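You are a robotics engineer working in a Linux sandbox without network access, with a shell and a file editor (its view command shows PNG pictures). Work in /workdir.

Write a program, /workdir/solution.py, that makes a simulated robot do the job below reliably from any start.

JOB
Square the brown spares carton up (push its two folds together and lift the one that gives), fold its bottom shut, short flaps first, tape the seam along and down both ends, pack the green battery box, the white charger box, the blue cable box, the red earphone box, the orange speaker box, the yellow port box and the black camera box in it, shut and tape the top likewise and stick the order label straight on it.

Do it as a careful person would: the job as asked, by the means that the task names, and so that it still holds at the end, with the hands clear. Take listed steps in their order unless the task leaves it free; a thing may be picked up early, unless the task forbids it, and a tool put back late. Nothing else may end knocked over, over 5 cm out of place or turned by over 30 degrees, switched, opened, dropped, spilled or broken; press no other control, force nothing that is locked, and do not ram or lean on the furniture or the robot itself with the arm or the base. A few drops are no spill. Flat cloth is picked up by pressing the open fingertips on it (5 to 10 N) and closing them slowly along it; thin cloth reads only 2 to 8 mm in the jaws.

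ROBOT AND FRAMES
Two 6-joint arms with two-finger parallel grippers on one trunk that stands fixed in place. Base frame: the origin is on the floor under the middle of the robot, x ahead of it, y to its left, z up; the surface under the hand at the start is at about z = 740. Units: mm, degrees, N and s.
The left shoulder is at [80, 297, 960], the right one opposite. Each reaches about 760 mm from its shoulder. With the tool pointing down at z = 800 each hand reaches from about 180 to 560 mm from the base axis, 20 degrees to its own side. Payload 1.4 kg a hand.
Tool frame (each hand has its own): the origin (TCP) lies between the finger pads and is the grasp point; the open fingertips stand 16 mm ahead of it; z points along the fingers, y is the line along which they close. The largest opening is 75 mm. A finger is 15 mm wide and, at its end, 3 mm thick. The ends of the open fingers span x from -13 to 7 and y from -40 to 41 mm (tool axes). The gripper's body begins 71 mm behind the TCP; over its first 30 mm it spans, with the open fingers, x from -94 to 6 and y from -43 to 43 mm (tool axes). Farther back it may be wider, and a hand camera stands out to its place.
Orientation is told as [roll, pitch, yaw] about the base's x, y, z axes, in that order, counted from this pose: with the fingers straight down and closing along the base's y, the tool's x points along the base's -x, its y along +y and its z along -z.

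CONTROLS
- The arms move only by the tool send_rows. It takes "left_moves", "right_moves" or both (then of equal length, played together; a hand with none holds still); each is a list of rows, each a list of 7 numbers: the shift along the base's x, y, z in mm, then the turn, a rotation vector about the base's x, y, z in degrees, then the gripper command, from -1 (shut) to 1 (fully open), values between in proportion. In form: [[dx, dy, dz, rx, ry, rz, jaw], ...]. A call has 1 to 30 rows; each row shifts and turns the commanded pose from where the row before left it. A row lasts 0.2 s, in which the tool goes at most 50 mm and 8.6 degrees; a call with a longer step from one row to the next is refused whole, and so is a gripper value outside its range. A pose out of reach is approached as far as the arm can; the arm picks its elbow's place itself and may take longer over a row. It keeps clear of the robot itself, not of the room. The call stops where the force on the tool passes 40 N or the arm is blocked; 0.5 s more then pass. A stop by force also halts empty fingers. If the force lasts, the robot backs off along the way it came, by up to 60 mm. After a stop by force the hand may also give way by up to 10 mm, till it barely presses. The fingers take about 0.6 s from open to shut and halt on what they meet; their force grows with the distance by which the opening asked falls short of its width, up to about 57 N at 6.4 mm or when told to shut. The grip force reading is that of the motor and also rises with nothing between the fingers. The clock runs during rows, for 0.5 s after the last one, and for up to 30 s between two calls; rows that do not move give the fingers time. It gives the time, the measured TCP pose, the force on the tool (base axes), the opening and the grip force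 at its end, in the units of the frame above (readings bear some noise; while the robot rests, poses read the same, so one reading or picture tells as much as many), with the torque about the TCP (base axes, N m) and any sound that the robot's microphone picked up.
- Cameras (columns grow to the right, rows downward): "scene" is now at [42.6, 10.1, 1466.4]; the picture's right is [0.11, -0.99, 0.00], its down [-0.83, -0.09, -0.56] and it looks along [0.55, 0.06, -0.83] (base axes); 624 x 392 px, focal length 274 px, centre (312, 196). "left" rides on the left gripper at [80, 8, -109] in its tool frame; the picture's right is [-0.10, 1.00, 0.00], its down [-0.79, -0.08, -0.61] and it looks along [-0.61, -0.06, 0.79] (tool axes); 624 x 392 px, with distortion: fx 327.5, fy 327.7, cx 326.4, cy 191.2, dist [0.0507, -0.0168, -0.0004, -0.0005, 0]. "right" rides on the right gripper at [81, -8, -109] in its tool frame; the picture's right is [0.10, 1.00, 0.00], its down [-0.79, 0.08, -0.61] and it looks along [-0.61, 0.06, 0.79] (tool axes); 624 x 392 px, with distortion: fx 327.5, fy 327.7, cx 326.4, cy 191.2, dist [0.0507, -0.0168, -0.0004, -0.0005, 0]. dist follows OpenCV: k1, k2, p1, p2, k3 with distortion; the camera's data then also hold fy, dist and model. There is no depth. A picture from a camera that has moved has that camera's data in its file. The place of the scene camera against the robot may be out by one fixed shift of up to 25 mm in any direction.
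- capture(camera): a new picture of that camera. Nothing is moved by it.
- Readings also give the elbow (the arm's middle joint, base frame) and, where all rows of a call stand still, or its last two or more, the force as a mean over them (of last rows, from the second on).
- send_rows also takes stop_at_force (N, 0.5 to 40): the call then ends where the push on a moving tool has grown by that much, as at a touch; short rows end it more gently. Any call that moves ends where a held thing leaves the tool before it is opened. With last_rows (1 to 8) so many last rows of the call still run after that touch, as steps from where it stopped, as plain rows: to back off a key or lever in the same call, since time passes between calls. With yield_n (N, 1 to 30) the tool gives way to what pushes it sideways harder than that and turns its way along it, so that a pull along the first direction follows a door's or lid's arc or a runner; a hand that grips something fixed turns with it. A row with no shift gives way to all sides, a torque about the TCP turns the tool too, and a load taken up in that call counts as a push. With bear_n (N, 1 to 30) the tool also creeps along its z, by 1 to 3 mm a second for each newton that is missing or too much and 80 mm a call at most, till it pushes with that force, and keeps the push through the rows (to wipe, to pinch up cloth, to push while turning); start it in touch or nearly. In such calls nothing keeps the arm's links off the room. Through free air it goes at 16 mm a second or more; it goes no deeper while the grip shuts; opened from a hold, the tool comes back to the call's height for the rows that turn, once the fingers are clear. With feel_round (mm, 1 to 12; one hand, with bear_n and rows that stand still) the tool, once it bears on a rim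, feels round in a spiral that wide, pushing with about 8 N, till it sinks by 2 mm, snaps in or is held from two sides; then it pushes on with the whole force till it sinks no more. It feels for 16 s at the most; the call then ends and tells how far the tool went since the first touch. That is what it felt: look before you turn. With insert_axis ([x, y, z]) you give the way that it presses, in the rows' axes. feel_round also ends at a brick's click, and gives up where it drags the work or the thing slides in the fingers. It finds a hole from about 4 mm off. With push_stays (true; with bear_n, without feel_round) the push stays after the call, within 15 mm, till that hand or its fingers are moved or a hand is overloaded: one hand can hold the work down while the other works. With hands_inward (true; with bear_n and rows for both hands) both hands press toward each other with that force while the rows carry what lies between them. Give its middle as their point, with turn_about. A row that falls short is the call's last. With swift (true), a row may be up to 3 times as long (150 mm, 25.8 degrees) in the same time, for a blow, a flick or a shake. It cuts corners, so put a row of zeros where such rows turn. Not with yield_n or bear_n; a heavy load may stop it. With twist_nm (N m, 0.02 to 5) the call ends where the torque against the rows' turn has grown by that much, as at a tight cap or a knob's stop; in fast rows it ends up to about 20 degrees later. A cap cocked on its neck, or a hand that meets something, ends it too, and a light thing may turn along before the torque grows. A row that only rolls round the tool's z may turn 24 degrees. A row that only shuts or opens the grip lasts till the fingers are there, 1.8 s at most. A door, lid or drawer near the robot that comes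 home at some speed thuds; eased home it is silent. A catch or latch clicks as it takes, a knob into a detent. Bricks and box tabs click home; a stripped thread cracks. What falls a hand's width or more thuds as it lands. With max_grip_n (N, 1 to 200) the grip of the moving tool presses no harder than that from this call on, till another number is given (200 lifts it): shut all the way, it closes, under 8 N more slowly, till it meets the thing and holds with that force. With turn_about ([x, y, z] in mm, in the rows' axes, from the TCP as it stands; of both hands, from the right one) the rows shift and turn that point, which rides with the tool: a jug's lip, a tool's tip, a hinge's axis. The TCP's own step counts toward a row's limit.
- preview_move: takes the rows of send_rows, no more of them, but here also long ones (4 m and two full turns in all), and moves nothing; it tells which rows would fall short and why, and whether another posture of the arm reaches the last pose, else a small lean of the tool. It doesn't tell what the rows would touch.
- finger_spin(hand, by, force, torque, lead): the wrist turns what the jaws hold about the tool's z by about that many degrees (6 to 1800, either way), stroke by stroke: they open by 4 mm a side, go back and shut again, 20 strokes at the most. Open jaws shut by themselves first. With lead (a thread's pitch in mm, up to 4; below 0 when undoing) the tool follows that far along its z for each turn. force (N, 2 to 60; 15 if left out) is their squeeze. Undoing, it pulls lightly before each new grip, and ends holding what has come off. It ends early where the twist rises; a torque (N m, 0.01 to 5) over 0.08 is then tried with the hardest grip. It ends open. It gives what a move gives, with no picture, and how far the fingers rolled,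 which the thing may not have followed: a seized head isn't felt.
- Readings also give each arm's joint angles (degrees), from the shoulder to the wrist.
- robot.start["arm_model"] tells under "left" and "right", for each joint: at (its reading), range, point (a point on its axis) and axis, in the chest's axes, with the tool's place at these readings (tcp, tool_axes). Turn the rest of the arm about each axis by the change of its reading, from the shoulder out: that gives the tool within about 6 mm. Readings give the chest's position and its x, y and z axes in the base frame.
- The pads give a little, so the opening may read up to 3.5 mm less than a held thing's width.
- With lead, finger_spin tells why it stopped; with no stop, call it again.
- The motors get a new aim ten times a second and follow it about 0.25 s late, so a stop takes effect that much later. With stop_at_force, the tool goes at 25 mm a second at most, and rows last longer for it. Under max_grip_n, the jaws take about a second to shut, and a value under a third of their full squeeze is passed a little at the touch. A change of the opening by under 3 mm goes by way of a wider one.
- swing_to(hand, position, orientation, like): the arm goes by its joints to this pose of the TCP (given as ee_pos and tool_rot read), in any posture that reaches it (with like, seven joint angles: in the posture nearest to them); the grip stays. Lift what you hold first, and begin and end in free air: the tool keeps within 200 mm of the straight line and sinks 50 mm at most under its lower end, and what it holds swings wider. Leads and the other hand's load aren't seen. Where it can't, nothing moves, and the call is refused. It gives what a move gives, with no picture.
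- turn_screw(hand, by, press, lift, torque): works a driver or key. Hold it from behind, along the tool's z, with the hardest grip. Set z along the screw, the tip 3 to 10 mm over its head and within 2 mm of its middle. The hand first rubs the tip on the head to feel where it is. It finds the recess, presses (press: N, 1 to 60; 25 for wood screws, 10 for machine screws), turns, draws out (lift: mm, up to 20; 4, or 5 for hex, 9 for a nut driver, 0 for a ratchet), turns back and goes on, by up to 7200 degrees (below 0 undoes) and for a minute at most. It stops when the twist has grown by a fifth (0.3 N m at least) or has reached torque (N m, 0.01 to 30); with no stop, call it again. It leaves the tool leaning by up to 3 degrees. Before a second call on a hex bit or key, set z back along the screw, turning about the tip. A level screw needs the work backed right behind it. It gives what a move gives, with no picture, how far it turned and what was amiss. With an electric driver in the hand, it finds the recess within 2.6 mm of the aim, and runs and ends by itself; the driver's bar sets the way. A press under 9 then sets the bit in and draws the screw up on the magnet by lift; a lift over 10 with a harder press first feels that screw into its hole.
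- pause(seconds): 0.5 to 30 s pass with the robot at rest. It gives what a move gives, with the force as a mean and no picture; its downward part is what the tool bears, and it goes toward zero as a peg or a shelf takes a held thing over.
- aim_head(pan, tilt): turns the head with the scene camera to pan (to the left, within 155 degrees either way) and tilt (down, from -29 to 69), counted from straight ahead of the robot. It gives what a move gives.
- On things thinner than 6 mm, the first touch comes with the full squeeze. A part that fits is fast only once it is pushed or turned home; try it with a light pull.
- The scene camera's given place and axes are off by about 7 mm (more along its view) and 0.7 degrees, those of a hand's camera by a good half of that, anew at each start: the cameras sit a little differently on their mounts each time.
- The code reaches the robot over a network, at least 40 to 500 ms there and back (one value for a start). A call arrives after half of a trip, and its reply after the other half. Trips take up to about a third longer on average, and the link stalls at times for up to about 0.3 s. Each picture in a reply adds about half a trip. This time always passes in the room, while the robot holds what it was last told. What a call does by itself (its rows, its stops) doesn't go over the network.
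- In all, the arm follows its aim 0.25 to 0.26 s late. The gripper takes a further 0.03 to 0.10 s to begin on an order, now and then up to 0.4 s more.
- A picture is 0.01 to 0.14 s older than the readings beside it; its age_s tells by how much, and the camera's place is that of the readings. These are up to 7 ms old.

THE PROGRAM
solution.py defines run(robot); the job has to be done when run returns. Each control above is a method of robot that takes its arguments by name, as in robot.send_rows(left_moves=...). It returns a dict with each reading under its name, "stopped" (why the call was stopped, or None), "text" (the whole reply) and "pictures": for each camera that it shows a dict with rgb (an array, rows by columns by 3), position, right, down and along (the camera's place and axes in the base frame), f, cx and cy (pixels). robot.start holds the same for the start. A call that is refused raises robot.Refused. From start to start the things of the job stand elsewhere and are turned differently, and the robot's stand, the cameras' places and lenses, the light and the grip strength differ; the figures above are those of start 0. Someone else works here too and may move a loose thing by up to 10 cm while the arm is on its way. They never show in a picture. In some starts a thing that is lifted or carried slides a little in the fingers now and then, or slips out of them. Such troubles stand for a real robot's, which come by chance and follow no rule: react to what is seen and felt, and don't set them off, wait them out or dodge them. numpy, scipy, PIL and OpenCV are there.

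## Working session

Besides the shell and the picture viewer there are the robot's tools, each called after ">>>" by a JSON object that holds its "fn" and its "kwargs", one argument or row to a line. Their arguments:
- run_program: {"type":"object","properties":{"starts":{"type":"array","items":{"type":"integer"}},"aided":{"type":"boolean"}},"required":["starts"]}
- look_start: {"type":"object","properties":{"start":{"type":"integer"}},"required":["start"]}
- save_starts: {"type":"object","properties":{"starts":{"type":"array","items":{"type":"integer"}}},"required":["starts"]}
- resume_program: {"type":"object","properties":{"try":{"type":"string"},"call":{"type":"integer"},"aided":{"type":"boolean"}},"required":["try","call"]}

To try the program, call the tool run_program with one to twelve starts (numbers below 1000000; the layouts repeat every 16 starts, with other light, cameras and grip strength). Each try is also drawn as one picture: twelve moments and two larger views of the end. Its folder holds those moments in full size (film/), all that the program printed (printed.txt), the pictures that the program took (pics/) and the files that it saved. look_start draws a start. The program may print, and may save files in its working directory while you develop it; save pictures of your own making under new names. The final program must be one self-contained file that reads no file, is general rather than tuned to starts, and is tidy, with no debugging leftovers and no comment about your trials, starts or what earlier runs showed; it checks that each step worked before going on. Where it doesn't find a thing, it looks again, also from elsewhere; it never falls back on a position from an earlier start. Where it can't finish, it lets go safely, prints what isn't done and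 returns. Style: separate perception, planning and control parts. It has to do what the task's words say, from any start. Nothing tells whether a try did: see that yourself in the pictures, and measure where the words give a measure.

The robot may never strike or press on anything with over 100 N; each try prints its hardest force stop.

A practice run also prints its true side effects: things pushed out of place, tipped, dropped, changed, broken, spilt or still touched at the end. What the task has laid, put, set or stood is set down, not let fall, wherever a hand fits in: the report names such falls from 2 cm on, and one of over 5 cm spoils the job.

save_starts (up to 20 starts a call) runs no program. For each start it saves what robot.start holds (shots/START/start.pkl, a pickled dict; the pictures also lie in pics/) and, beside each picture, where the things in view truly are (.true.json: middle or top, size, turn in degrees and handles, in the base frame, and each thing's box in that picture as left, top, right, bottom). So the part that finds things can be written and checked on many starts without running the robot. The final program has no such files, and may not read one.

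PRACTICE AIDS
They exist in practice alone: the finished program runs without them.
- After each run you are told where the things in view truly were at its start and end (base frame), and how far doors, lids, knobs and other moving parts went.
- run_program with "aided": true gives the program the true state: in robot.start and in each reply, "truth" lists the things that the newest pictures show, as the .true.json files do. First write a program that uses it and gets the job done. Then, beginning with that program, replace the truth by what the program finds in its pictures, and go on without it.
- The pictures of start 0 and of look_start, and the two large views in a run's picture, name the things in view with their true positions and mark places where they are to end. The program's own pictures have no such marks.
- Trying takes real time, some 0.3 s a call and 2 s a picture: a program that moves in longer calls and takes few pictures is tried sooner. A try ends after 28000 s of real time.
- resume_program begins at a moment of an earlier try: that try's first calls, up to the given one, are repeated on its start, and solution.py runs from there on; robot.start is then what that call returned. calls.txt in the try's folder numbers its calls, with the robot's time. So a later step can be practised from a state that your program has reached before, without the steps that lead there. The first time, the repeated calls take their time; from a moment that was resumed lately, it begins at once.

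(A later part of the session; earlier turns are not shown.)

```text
truly, at the start (base frame, mm): brown spares carton middle [387.0, 41.0, 742.0], turned -94.0 degrees; green battery box middle [399.0, 232.0, 749.0], turned -110.0 degrees; brown spares carton inside top [343.0, 44.0, 828.0], turned -94.0 degrees; white charger box middle [295.0, 263.0, 757.0], turned -118.0 degrees; blue cable box middle [578.0, 71.0, 752.0], turned -40.0 degrees; red earphone box middle [258.0, 353.0, 754.0], turned -9.0 degrees; orange speaker box middle [505.0, 296.0, 753.0], turned 159.0 degrees; yellow port box middle [297.0, -343.0, 750.0], turned -65.0 degrees; black camera box middle [492.0, 211.0, 751.0], turned 162.0 degrees; order label middle [642.0, -343.0, 815.0], turned -136.0 degrees; brown spares carton back bottom flap middle [281.0, -122.0, 752.0], turned to 0.0 degrees (shut 90.0, open 0.0); brown spares carton front bottom flap middle [294.0, 48.0, 742.0], turned to 0.0 degrees (shut 90.0, open 0.0); brown spares carton back wall middle [374.0, -129.0, 752.0], turned to 178.0 degrees (shut 90.0, open 0.0); brown spares carton left bottom flap middle [300.0, 83.0, 749.0], turned to 0.0 degrees (shut 90.0, open 0.0); brown spares carton left wall middle [390.0, 76.0, 749.0], turned to 2.0 degrees (shut 90.0, open 0.0); brown spares carton back top flap middle [468.0, -136.0, 752.0], turned to 0.0 degrees (shut 90.0, open 0.0)
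truly, at the end (base frame, mm): brown spares carton middle [471.0, 59.0, 792.0], turned -27.0 degrees; order label middle [431.0, -72.0, 845.0], turned -118.0 degrees; red tape gun middle [400.0, -356.0, 769.0], turned 5.0 degrees; brown spares carton back top flap middle [414.0, -58.0, 843.0], turned to 90.2 degrees (shut 90.0, open 0.0); brown spares carton back wall middle [395.0, -97.0, 792.0], turned to 91.1 degrees (shut 90.0, open 0.0); brown spares carton left top flap middle [363.0, 17.0, 839.0], turned to 90.0 degrees (shut 90.0, open 0.0); brown spares carton left wall middle [324.0, 36.0, 792.0], turned to 88.9 degrees (shut 90.0, open 0.0); brown spares carton front top flap middle [451.0, 21.0, 843.0], turned to 90.2 degrees (shut 90.0, open 0.0); brown spares carton right top flap middle [503.0, -55.0, 839.0], turned to 90.1 degrees (shut 90.0, open 0.0)
truly, parts that move: brown spares carton back bottom flap turns from 90 (shut) to 0 (open) degrees: 0 at the start, -1.5 to 90.3 on the way, 90 at the end; brown spares carton front bottom flap turns from 90 (shut) to 0 (open) degrees: 0 at the start, -1.5 to 90.3 on the way, 90 at the end; brown spares carton back wall turns from 90 (shut) to 0 (open) degrees: 178 at the start, 45 to 178 on the way, 91.1 at the end; brown spares carton left bottom flap turns from 90 (shut) to 0 (open) degrees: 0 at the start, 0 to 148.3 on the way, 89.7 at the end; brown spares carton left wall turns from 90 (shut) to 0 (open) degrees: 2 at the start, 2 to 135 on the way, 88.9 at the end; brown spares carton back top flap turns from 90 (shut) to 0 (open) degrees: 0 at the start, -1.1 to 90.3 on the way, 90.2 at the end; brown spares carton left top flap turns from 90 (shut) to 0 (open) degrees: 0 at the start, 0 to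 141.3 on the way, 90 at the end; brown spares carton front top flap turns from 90 (shut) to 0 (open) degrees: 0 at the start, 0 to 90.3 on the way, 90.2 at the end
Drawing back, as stopped in row 8 (right hand): the arm was blocked; the commanded pose is now the measured one.
The order is packed, taped and labelled.

start 246: the program ran to its end; ended at 1170 s after 528 calls; force stops 0; side effects: none; picture: runs/089_start246/film.png
truly, at the start (base frame, mm): brown spares carton middle [395.0, 74.0, 742.0], turned -92.0 degrees; green battery box middle [420.0, 323.0, 749.0], turned 61.0 degrees; brown spares carton inside top [351.0, 76.0, 828.0], turned -92.0 degrees; white charger box middle [292.0, 290.0, 757.0], turned -71.0 degrees; blue cable box middle [575.0, 249.0, 752.0], turned 171.0 degrees; red earphone box middle [258.0, 402.0, 754.0], turned -28.0 degrees; orange speaker box middle [539.0, 353.0, 753.0], turned -30.0 degrees; yellow port box middle [265.0, -277.0, 750.0], turned -89.0 degrees; black camera box middle [398.0, 413.0, 751.0], turned 1.0 degrees; order label middle [645.0, -331.0, 815.0], turned -124.0 degrees; brown spares carton back bottom flap middle [295.0, -92.0, 752.0], turned to 0.0 degrees (shut 90.0, open 0.0); brown spares carton back wall middle [388.0, -96.0, 752.0], turned to 178.0 degrees (shut 90.0, open 0.0); brown spares carton front bottom flap middle [301.0, 78.0, 742.0], turned to 0.0 degrees (shut 90.0, open 0.0); brown spares carton left bottom flap middle [307.0, 113.0, 749.0], turned to 0.0 degrees (shut 90.0, open 0.0); brown spares carton left wall middle [397.0, 109.0, 749.0], turned to 2.0 degrees (shut 90.0, open 0.0); brown spares carton back top flap middle [482.0, -99.0, 752.0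], turned to 0.0 degrees (shut 90.0, open 0.0)
truly, at the end (base frame, mm): brown spares carton middle [469.0, 101.0, 792.0], turned -28.0 degrees; order label middle [430.0, -22.0, 845.0], turned -118.0 degrees; brown spares carton left top flap middle [361.0, 61.0, 839.0], turned to 90.0 degrees (shut 90.0, open 0.0); red tape gun middle [399.0, -308.0, 769.0], turned 7.0 degrees; brown spares carton left wall middle [322.0, 81.0, 792.0], turned to 88.6 degrees (shut 90.0, open 0.0); brown spares carton front top flap middle [448.0, 63.0, 843.0], turned to 90.2 degrees (shut 90.0, open 0.0); brown spares carton back top flap middle [411.0, -16.0, 843.0], turned to 90.3 degrees (shut 90.0, open 0.0); brown spares carton back wall middle [390.0, -54.0, 792.0], turned to 91.4 degrees (shut 90.0, open 0.0); brown spares carton right top flap middle [498.0, -15.0, 839.0], turned to 90.0 degrees (shut 90.0, open 0.0)
truly, parts that move: brown spares carton back bottom flap turns from 90 (shut) to 0 (open) degrees: 0 at the start, 0 to 90.3 on the way, 90 at the end; brown spares carton back wall turns from 90 (shut) to 0 (open) degrees: 178 at the start, 45 to 178 on the way, 91.4 at the end; brown spares carton front bottom flap turns from 90 (shut) to 0 (open) degrees: 0 at the start, -0.9 to 90.3 on the way, 90 at the end; brown spares carton left bottom flap turns from 90 (shut) to 0 (open) degrees: 0 at the start, 0 to 147.6 on the way, 89.7 at the end; brown spares carton left wall turns from 90 (shut) to 0 (open) degrees: 2 at the start, 2 to 135 on the way, 88.6 at the end; brown spares carton back top flap turns from 90 (shut) to 0 (open) degrees: 0 at the start, -1.3 to 90.3 on the way, 90.3 at the end; brown spares carton left top flap turns from 90 (shut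) to 0 (open) degrees: 0 at the start, -2.4 to 145.9 on the way, 90 at the end; brown spares carton front top flap turns from 90 (shut) to 0 (open) degrees: 0 at the start, 0 to 90.3 on the way, 90.2 at the end
Drawing back, as the tape has not taken on the flaps.
The order is packed, taped and labelled.

start 247: the program ran to its end; ended at 1115 s after 526 calls; force stops 0; side effects: none; picture: runs/089_start247/film.png
truly, at the start (base frame, mm): brown spares carton middle [523.0, -87.0, 742.0], turned -100.0 degrees; green battery box middle [547.0, 227.0, 749.0], turned 51.0 degrees; brown spares carton inside top [479.0, -79.0, 828.0], turned -100.0 degrees; white charger box middle [379.0, 130.0, 757.0], turned 167.0 degrees; blue cable box middle [722.0, -102.0, 752.0], turned 53.0 degrees; red earphone box middle [421.0, 231.0, 754.0], turned -140.0 degrees; orange speaker box middle [678.0, 191.0, 753.0], turned 149.0 degrees; yellow port box middle [480.0, -414.0, 750.0], turned -116.0 degrees; black camera box middle [743.0, 35.0, 751.0], turned 151.0 degrees; brown spares carton back bottom flap middle [400.0, -237.0, 752.0], turned to 0.0 degrees (shut 90.0, open 0.0); brown spares carton front bottom flap middle [431.0, -70.0, 742.0], turned to 0.0 degrees (shut 90.0, open 0.0); brown spares carton left bottom flap middle [441.0, -36.0, 749.0], turned to 0.0 degrees (shut 90.0, open 0.0); brown spares carton back wall middle [492.0, -254.0, 752.0], turned to 178.0 degrees (shut 90.0, open 0.0); brown spares carton left wall middle [529.0, -52.0, 749.0], turned to 2.0 degrees (shut 90.0, open 0.0); brown spares carton back top flap middle [585.0, -271.0, 752.0], turned to 0.0 degrees (shut 90.0, open 0.0); open hand-over box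 middle [660.0, 450.0, 782.0], turned 0.0 degrees
truly, at the end (base frame, mm): brown spares carton middle [524.0, 57.0, 792.0], turned -31.0 degrees; order label middle [479.0, -62.0, 845.0], turned -120.0 degrees; brown spares carton back top flap middle [459.0, -56.0, 843.0], turned to 90.2 degrees (shut 90.0, open 0.0); brown spares carton left top flap middle [414.0, 24.0, 839.0], turned to 89.9 degrees (shut 90.0, open 0.0); brown spares carton back wall middle [437.0, -93.0, 792.0], turned to 91.4 degrees (shut 90.0, open 0.0); brown spares carton left wall middle [377.0, 46.0, 792.0], turned to 88.6 degrees (shut 90.0, open 0.0); brown spares carton front top flap middle [502.0, 20.0, 843.0], turned to 90.2 degrees (shut 90.0, open 0.0); brown spares carton right top flap middle [547.0, -60.0, 839.0], turned to 90.1 degrees (shut 90.0, open 0.0)
truly, parts that move: brown spares carton back bottom flap turns from 90 (shut) to 0 (open) degrees: 0 at the start, 0 to 90.3 on the way, 90 at the end; brown spares carton front bottom flap turns from 90 (shut) to 0 (open) degrees: 0 at the start, -0.4 to 90.3 on the way, 90 at the end; brown spares carton left bottom flap turns from 90 (shut) to 0 (open) degrees: 0 at the start, 0 to 144.8 on the way, 89.7 at the end; brown spares carton back wall turns from 90 (shut) to 0 (open) degrees: 178 at the start, 45 to 178 on the way, 91.4 at the end; brown spares carton left wall turns from 90 (shut) to 0 (open) degrees: 2 at the start, 2 to 135 on the way, 88.6 at the end; brown spares carton back top flap turns from 90 (shut) to 0 (open) degrees: 0 at the start, -0.4 to 90.3 on the way, 90.2 at the end; brown spares carton left top flap turns from 90 (shut) to 0 (open) degrees: 0 at the start, 0 to 141.3 on the way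, 89.9 at the end; brown spares carton front top flap turns from 90 (shut) to 0 (open) degrees: 0 at the start, 0 to 90.3 on the way, 90.2 at the end
The order is packed, taped and labelled.
```

```bash
cd /workdir && cat ends.py | head -40; OMP_NUM_THREADS=1 timeout 200 python3 ends.py 089; ls runs/089_start247 runs/089_start247/film
```

```text
import sys,glob
from PIL import Image, ImageDraw
run=sys.argv[1]
ds=sorted(glob.glob(f'runs/{run}_start*'))
tiles=[]
for d in ds:
    f=sorted(glob.glob(d+'/film/*.png'))[-1]
    im=Image.open(f).convert('RGB')
    w,h=im.size
    im=im.crop((int(w*.15),int(h*.15),int(w*.88),int(h*.82))).resize((520,300),Image.LANCZOS)
    ImageDraw.Draw(im).text((3,3),d[-3:],fill=(255,255,0))
    tiles.append(im)
cols=3
rows=(len(tiles)+cols-1)//cols
o=Image.new('RGB',(520*cols,300*rows))
for i,t in enumerate(tiles): o.paste(t,(520*(i%cols),300*(i//cols)))
o.save('pics/ends.png')
print(o.size, w,h)
(1560, 1200) 640 400
runs/089_start247:
calls.txt
film
film.png
pics
printed.txt
solution.py

runs/089_start247/film:
00_0s.png
01_71s.png
02_195s.png
03_301s.png
04_436s.png
05_519s.png
06_696s.png
07_857s.png
08_907s.png
09_1012s.png
10_1084s.png
11_1115s.png
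```

View /workdir/pics/ends.png

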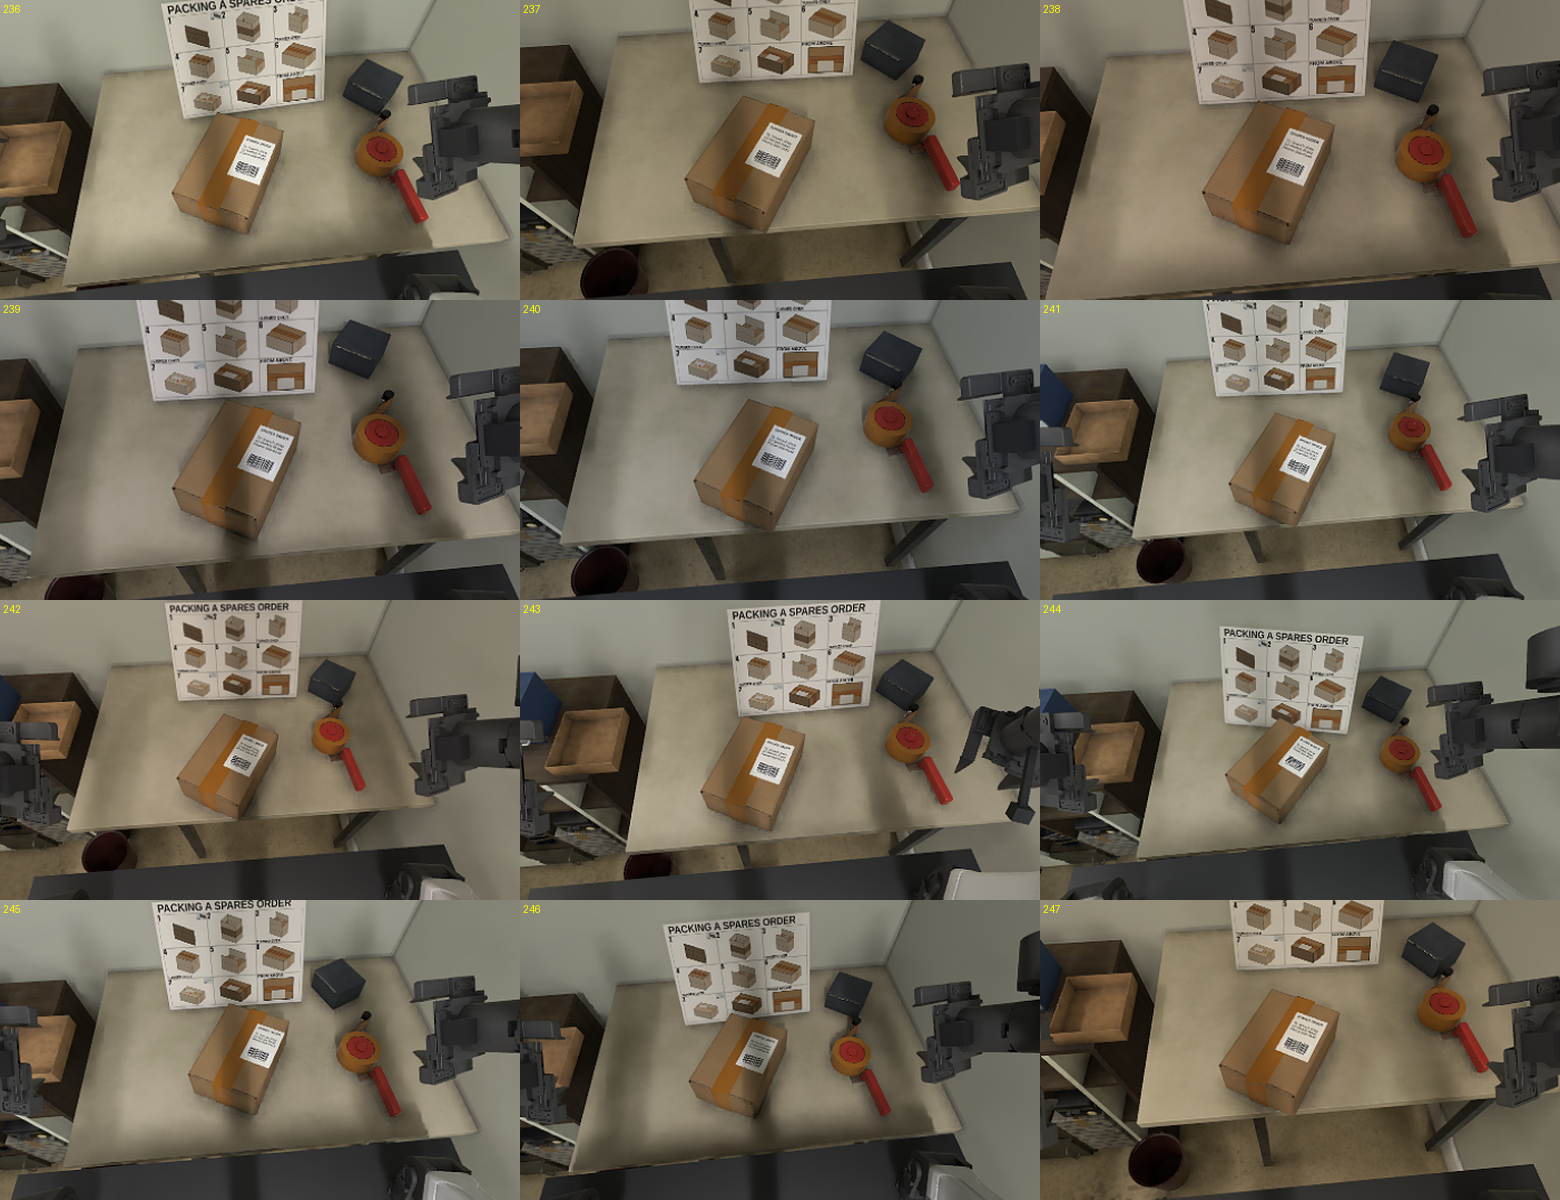

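View /workdir/runs/089_start246/film.png

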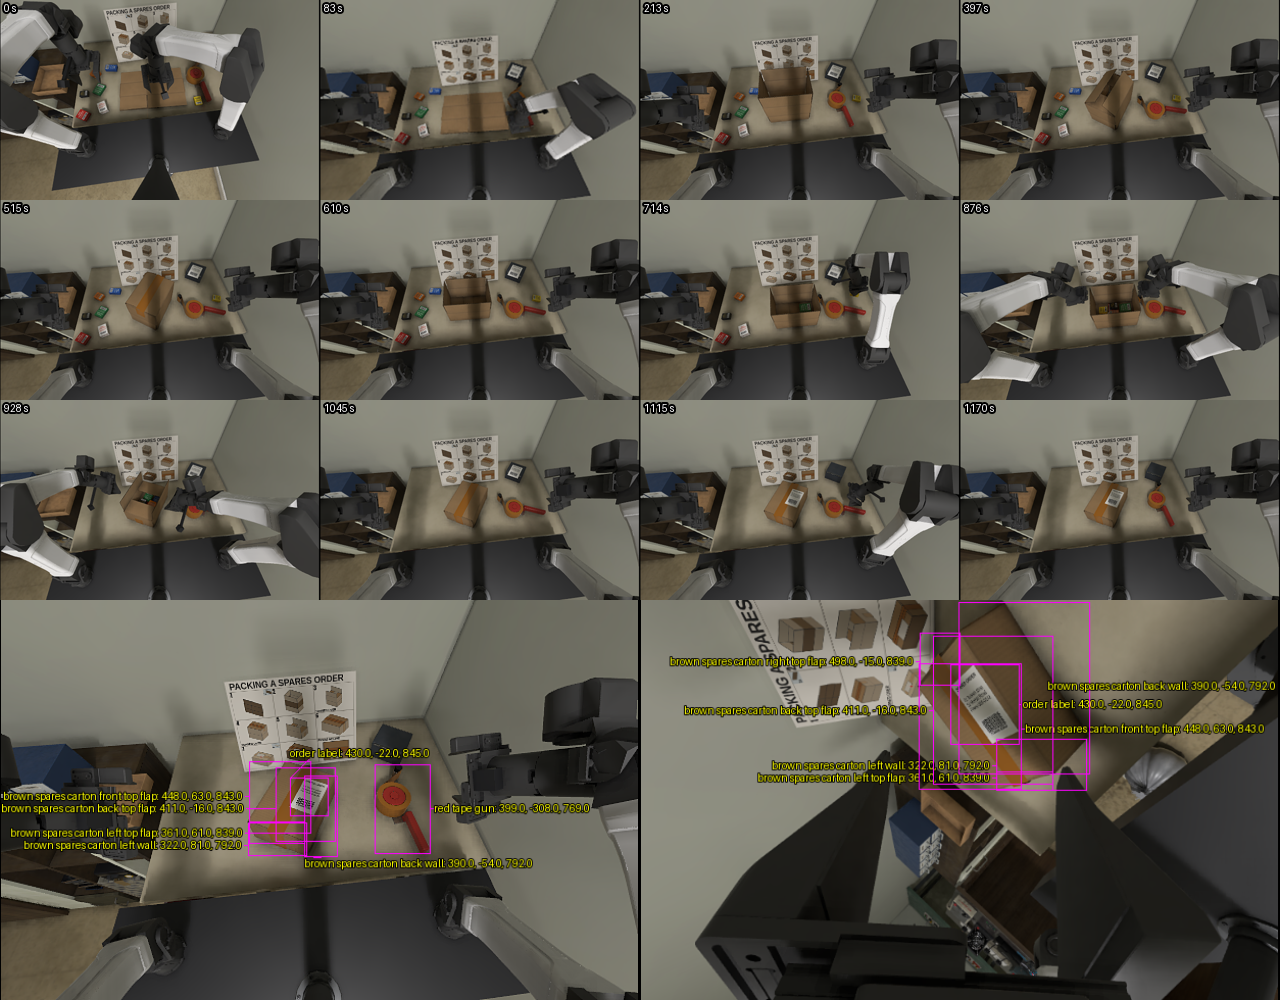

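View /workdir/runs/089_start244/film.png

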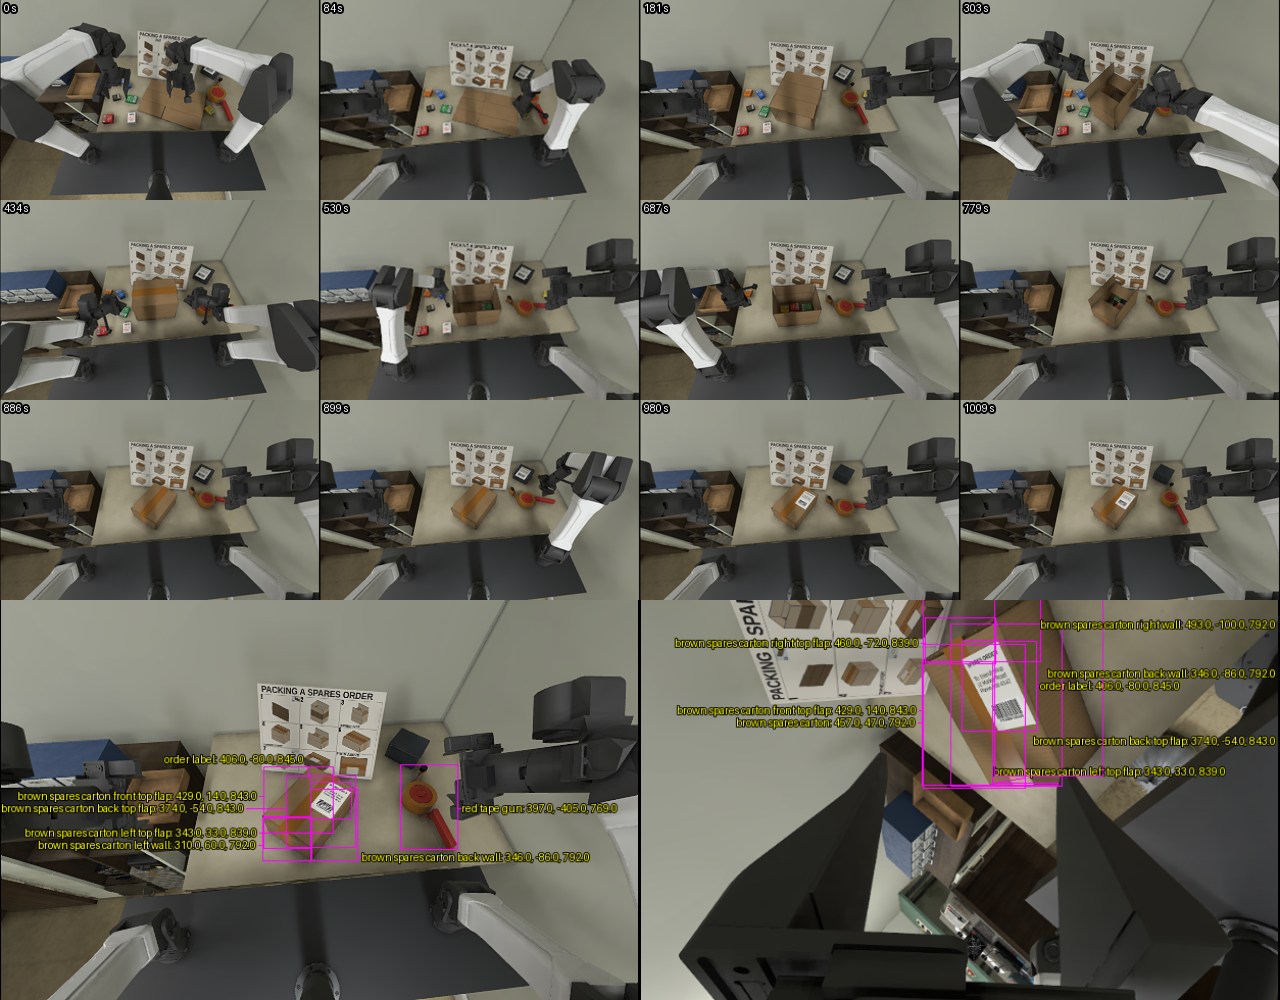

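```bash
cd /workdir; for d in runs/089_*; do echo $d; cat $d/printed.txt; done
```

```text
runs/089_start236
The order is packed, taped and labelled.
runs/089_start237
Drawing back, as stopped in row 7 (left hand): the arm was blocked (hand on something outside); the commanded pose is now the measured one.
The order is packed, taped and labelled.
runs/089_start238
Drawing back, as the fingers have slipped off the carton's folds.
The order is packed, taped and labelled.
runs/089_start239
Drawing back, as stopped in row 5 (left hand): the held thing left the tool; the commanded pose is now the measured one.
The order is packed, taped and labelled.
runs/089_start240
The order is packed, taped and labelled.
runs/089_start241
The order is packed, taped and labelled.
runs/089_start242
Drawing back, as the right hand has missed its grasp.
The order is packed, taped and labelled.
runs/089_start243
The order is packed, taped and labelled.
runs/089_start244
Drawing back, as stopped in row 1 (right hand): the held thing left the tool; the commanded pose is now the measured one.
The order is packed, taped and labelled.
runs/089_start245
Drawing back, as stopped in row 8 (right hand): the arm was blocked; the commanded pose is now the measured one.
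The order is packed, taped and labelled.
runs/089_start246
Drawing back, as the tape has not taken on the flaps.
The order is packed, taped and labelled.
runs/089_start247
The order is packed, taped and labelled.
```

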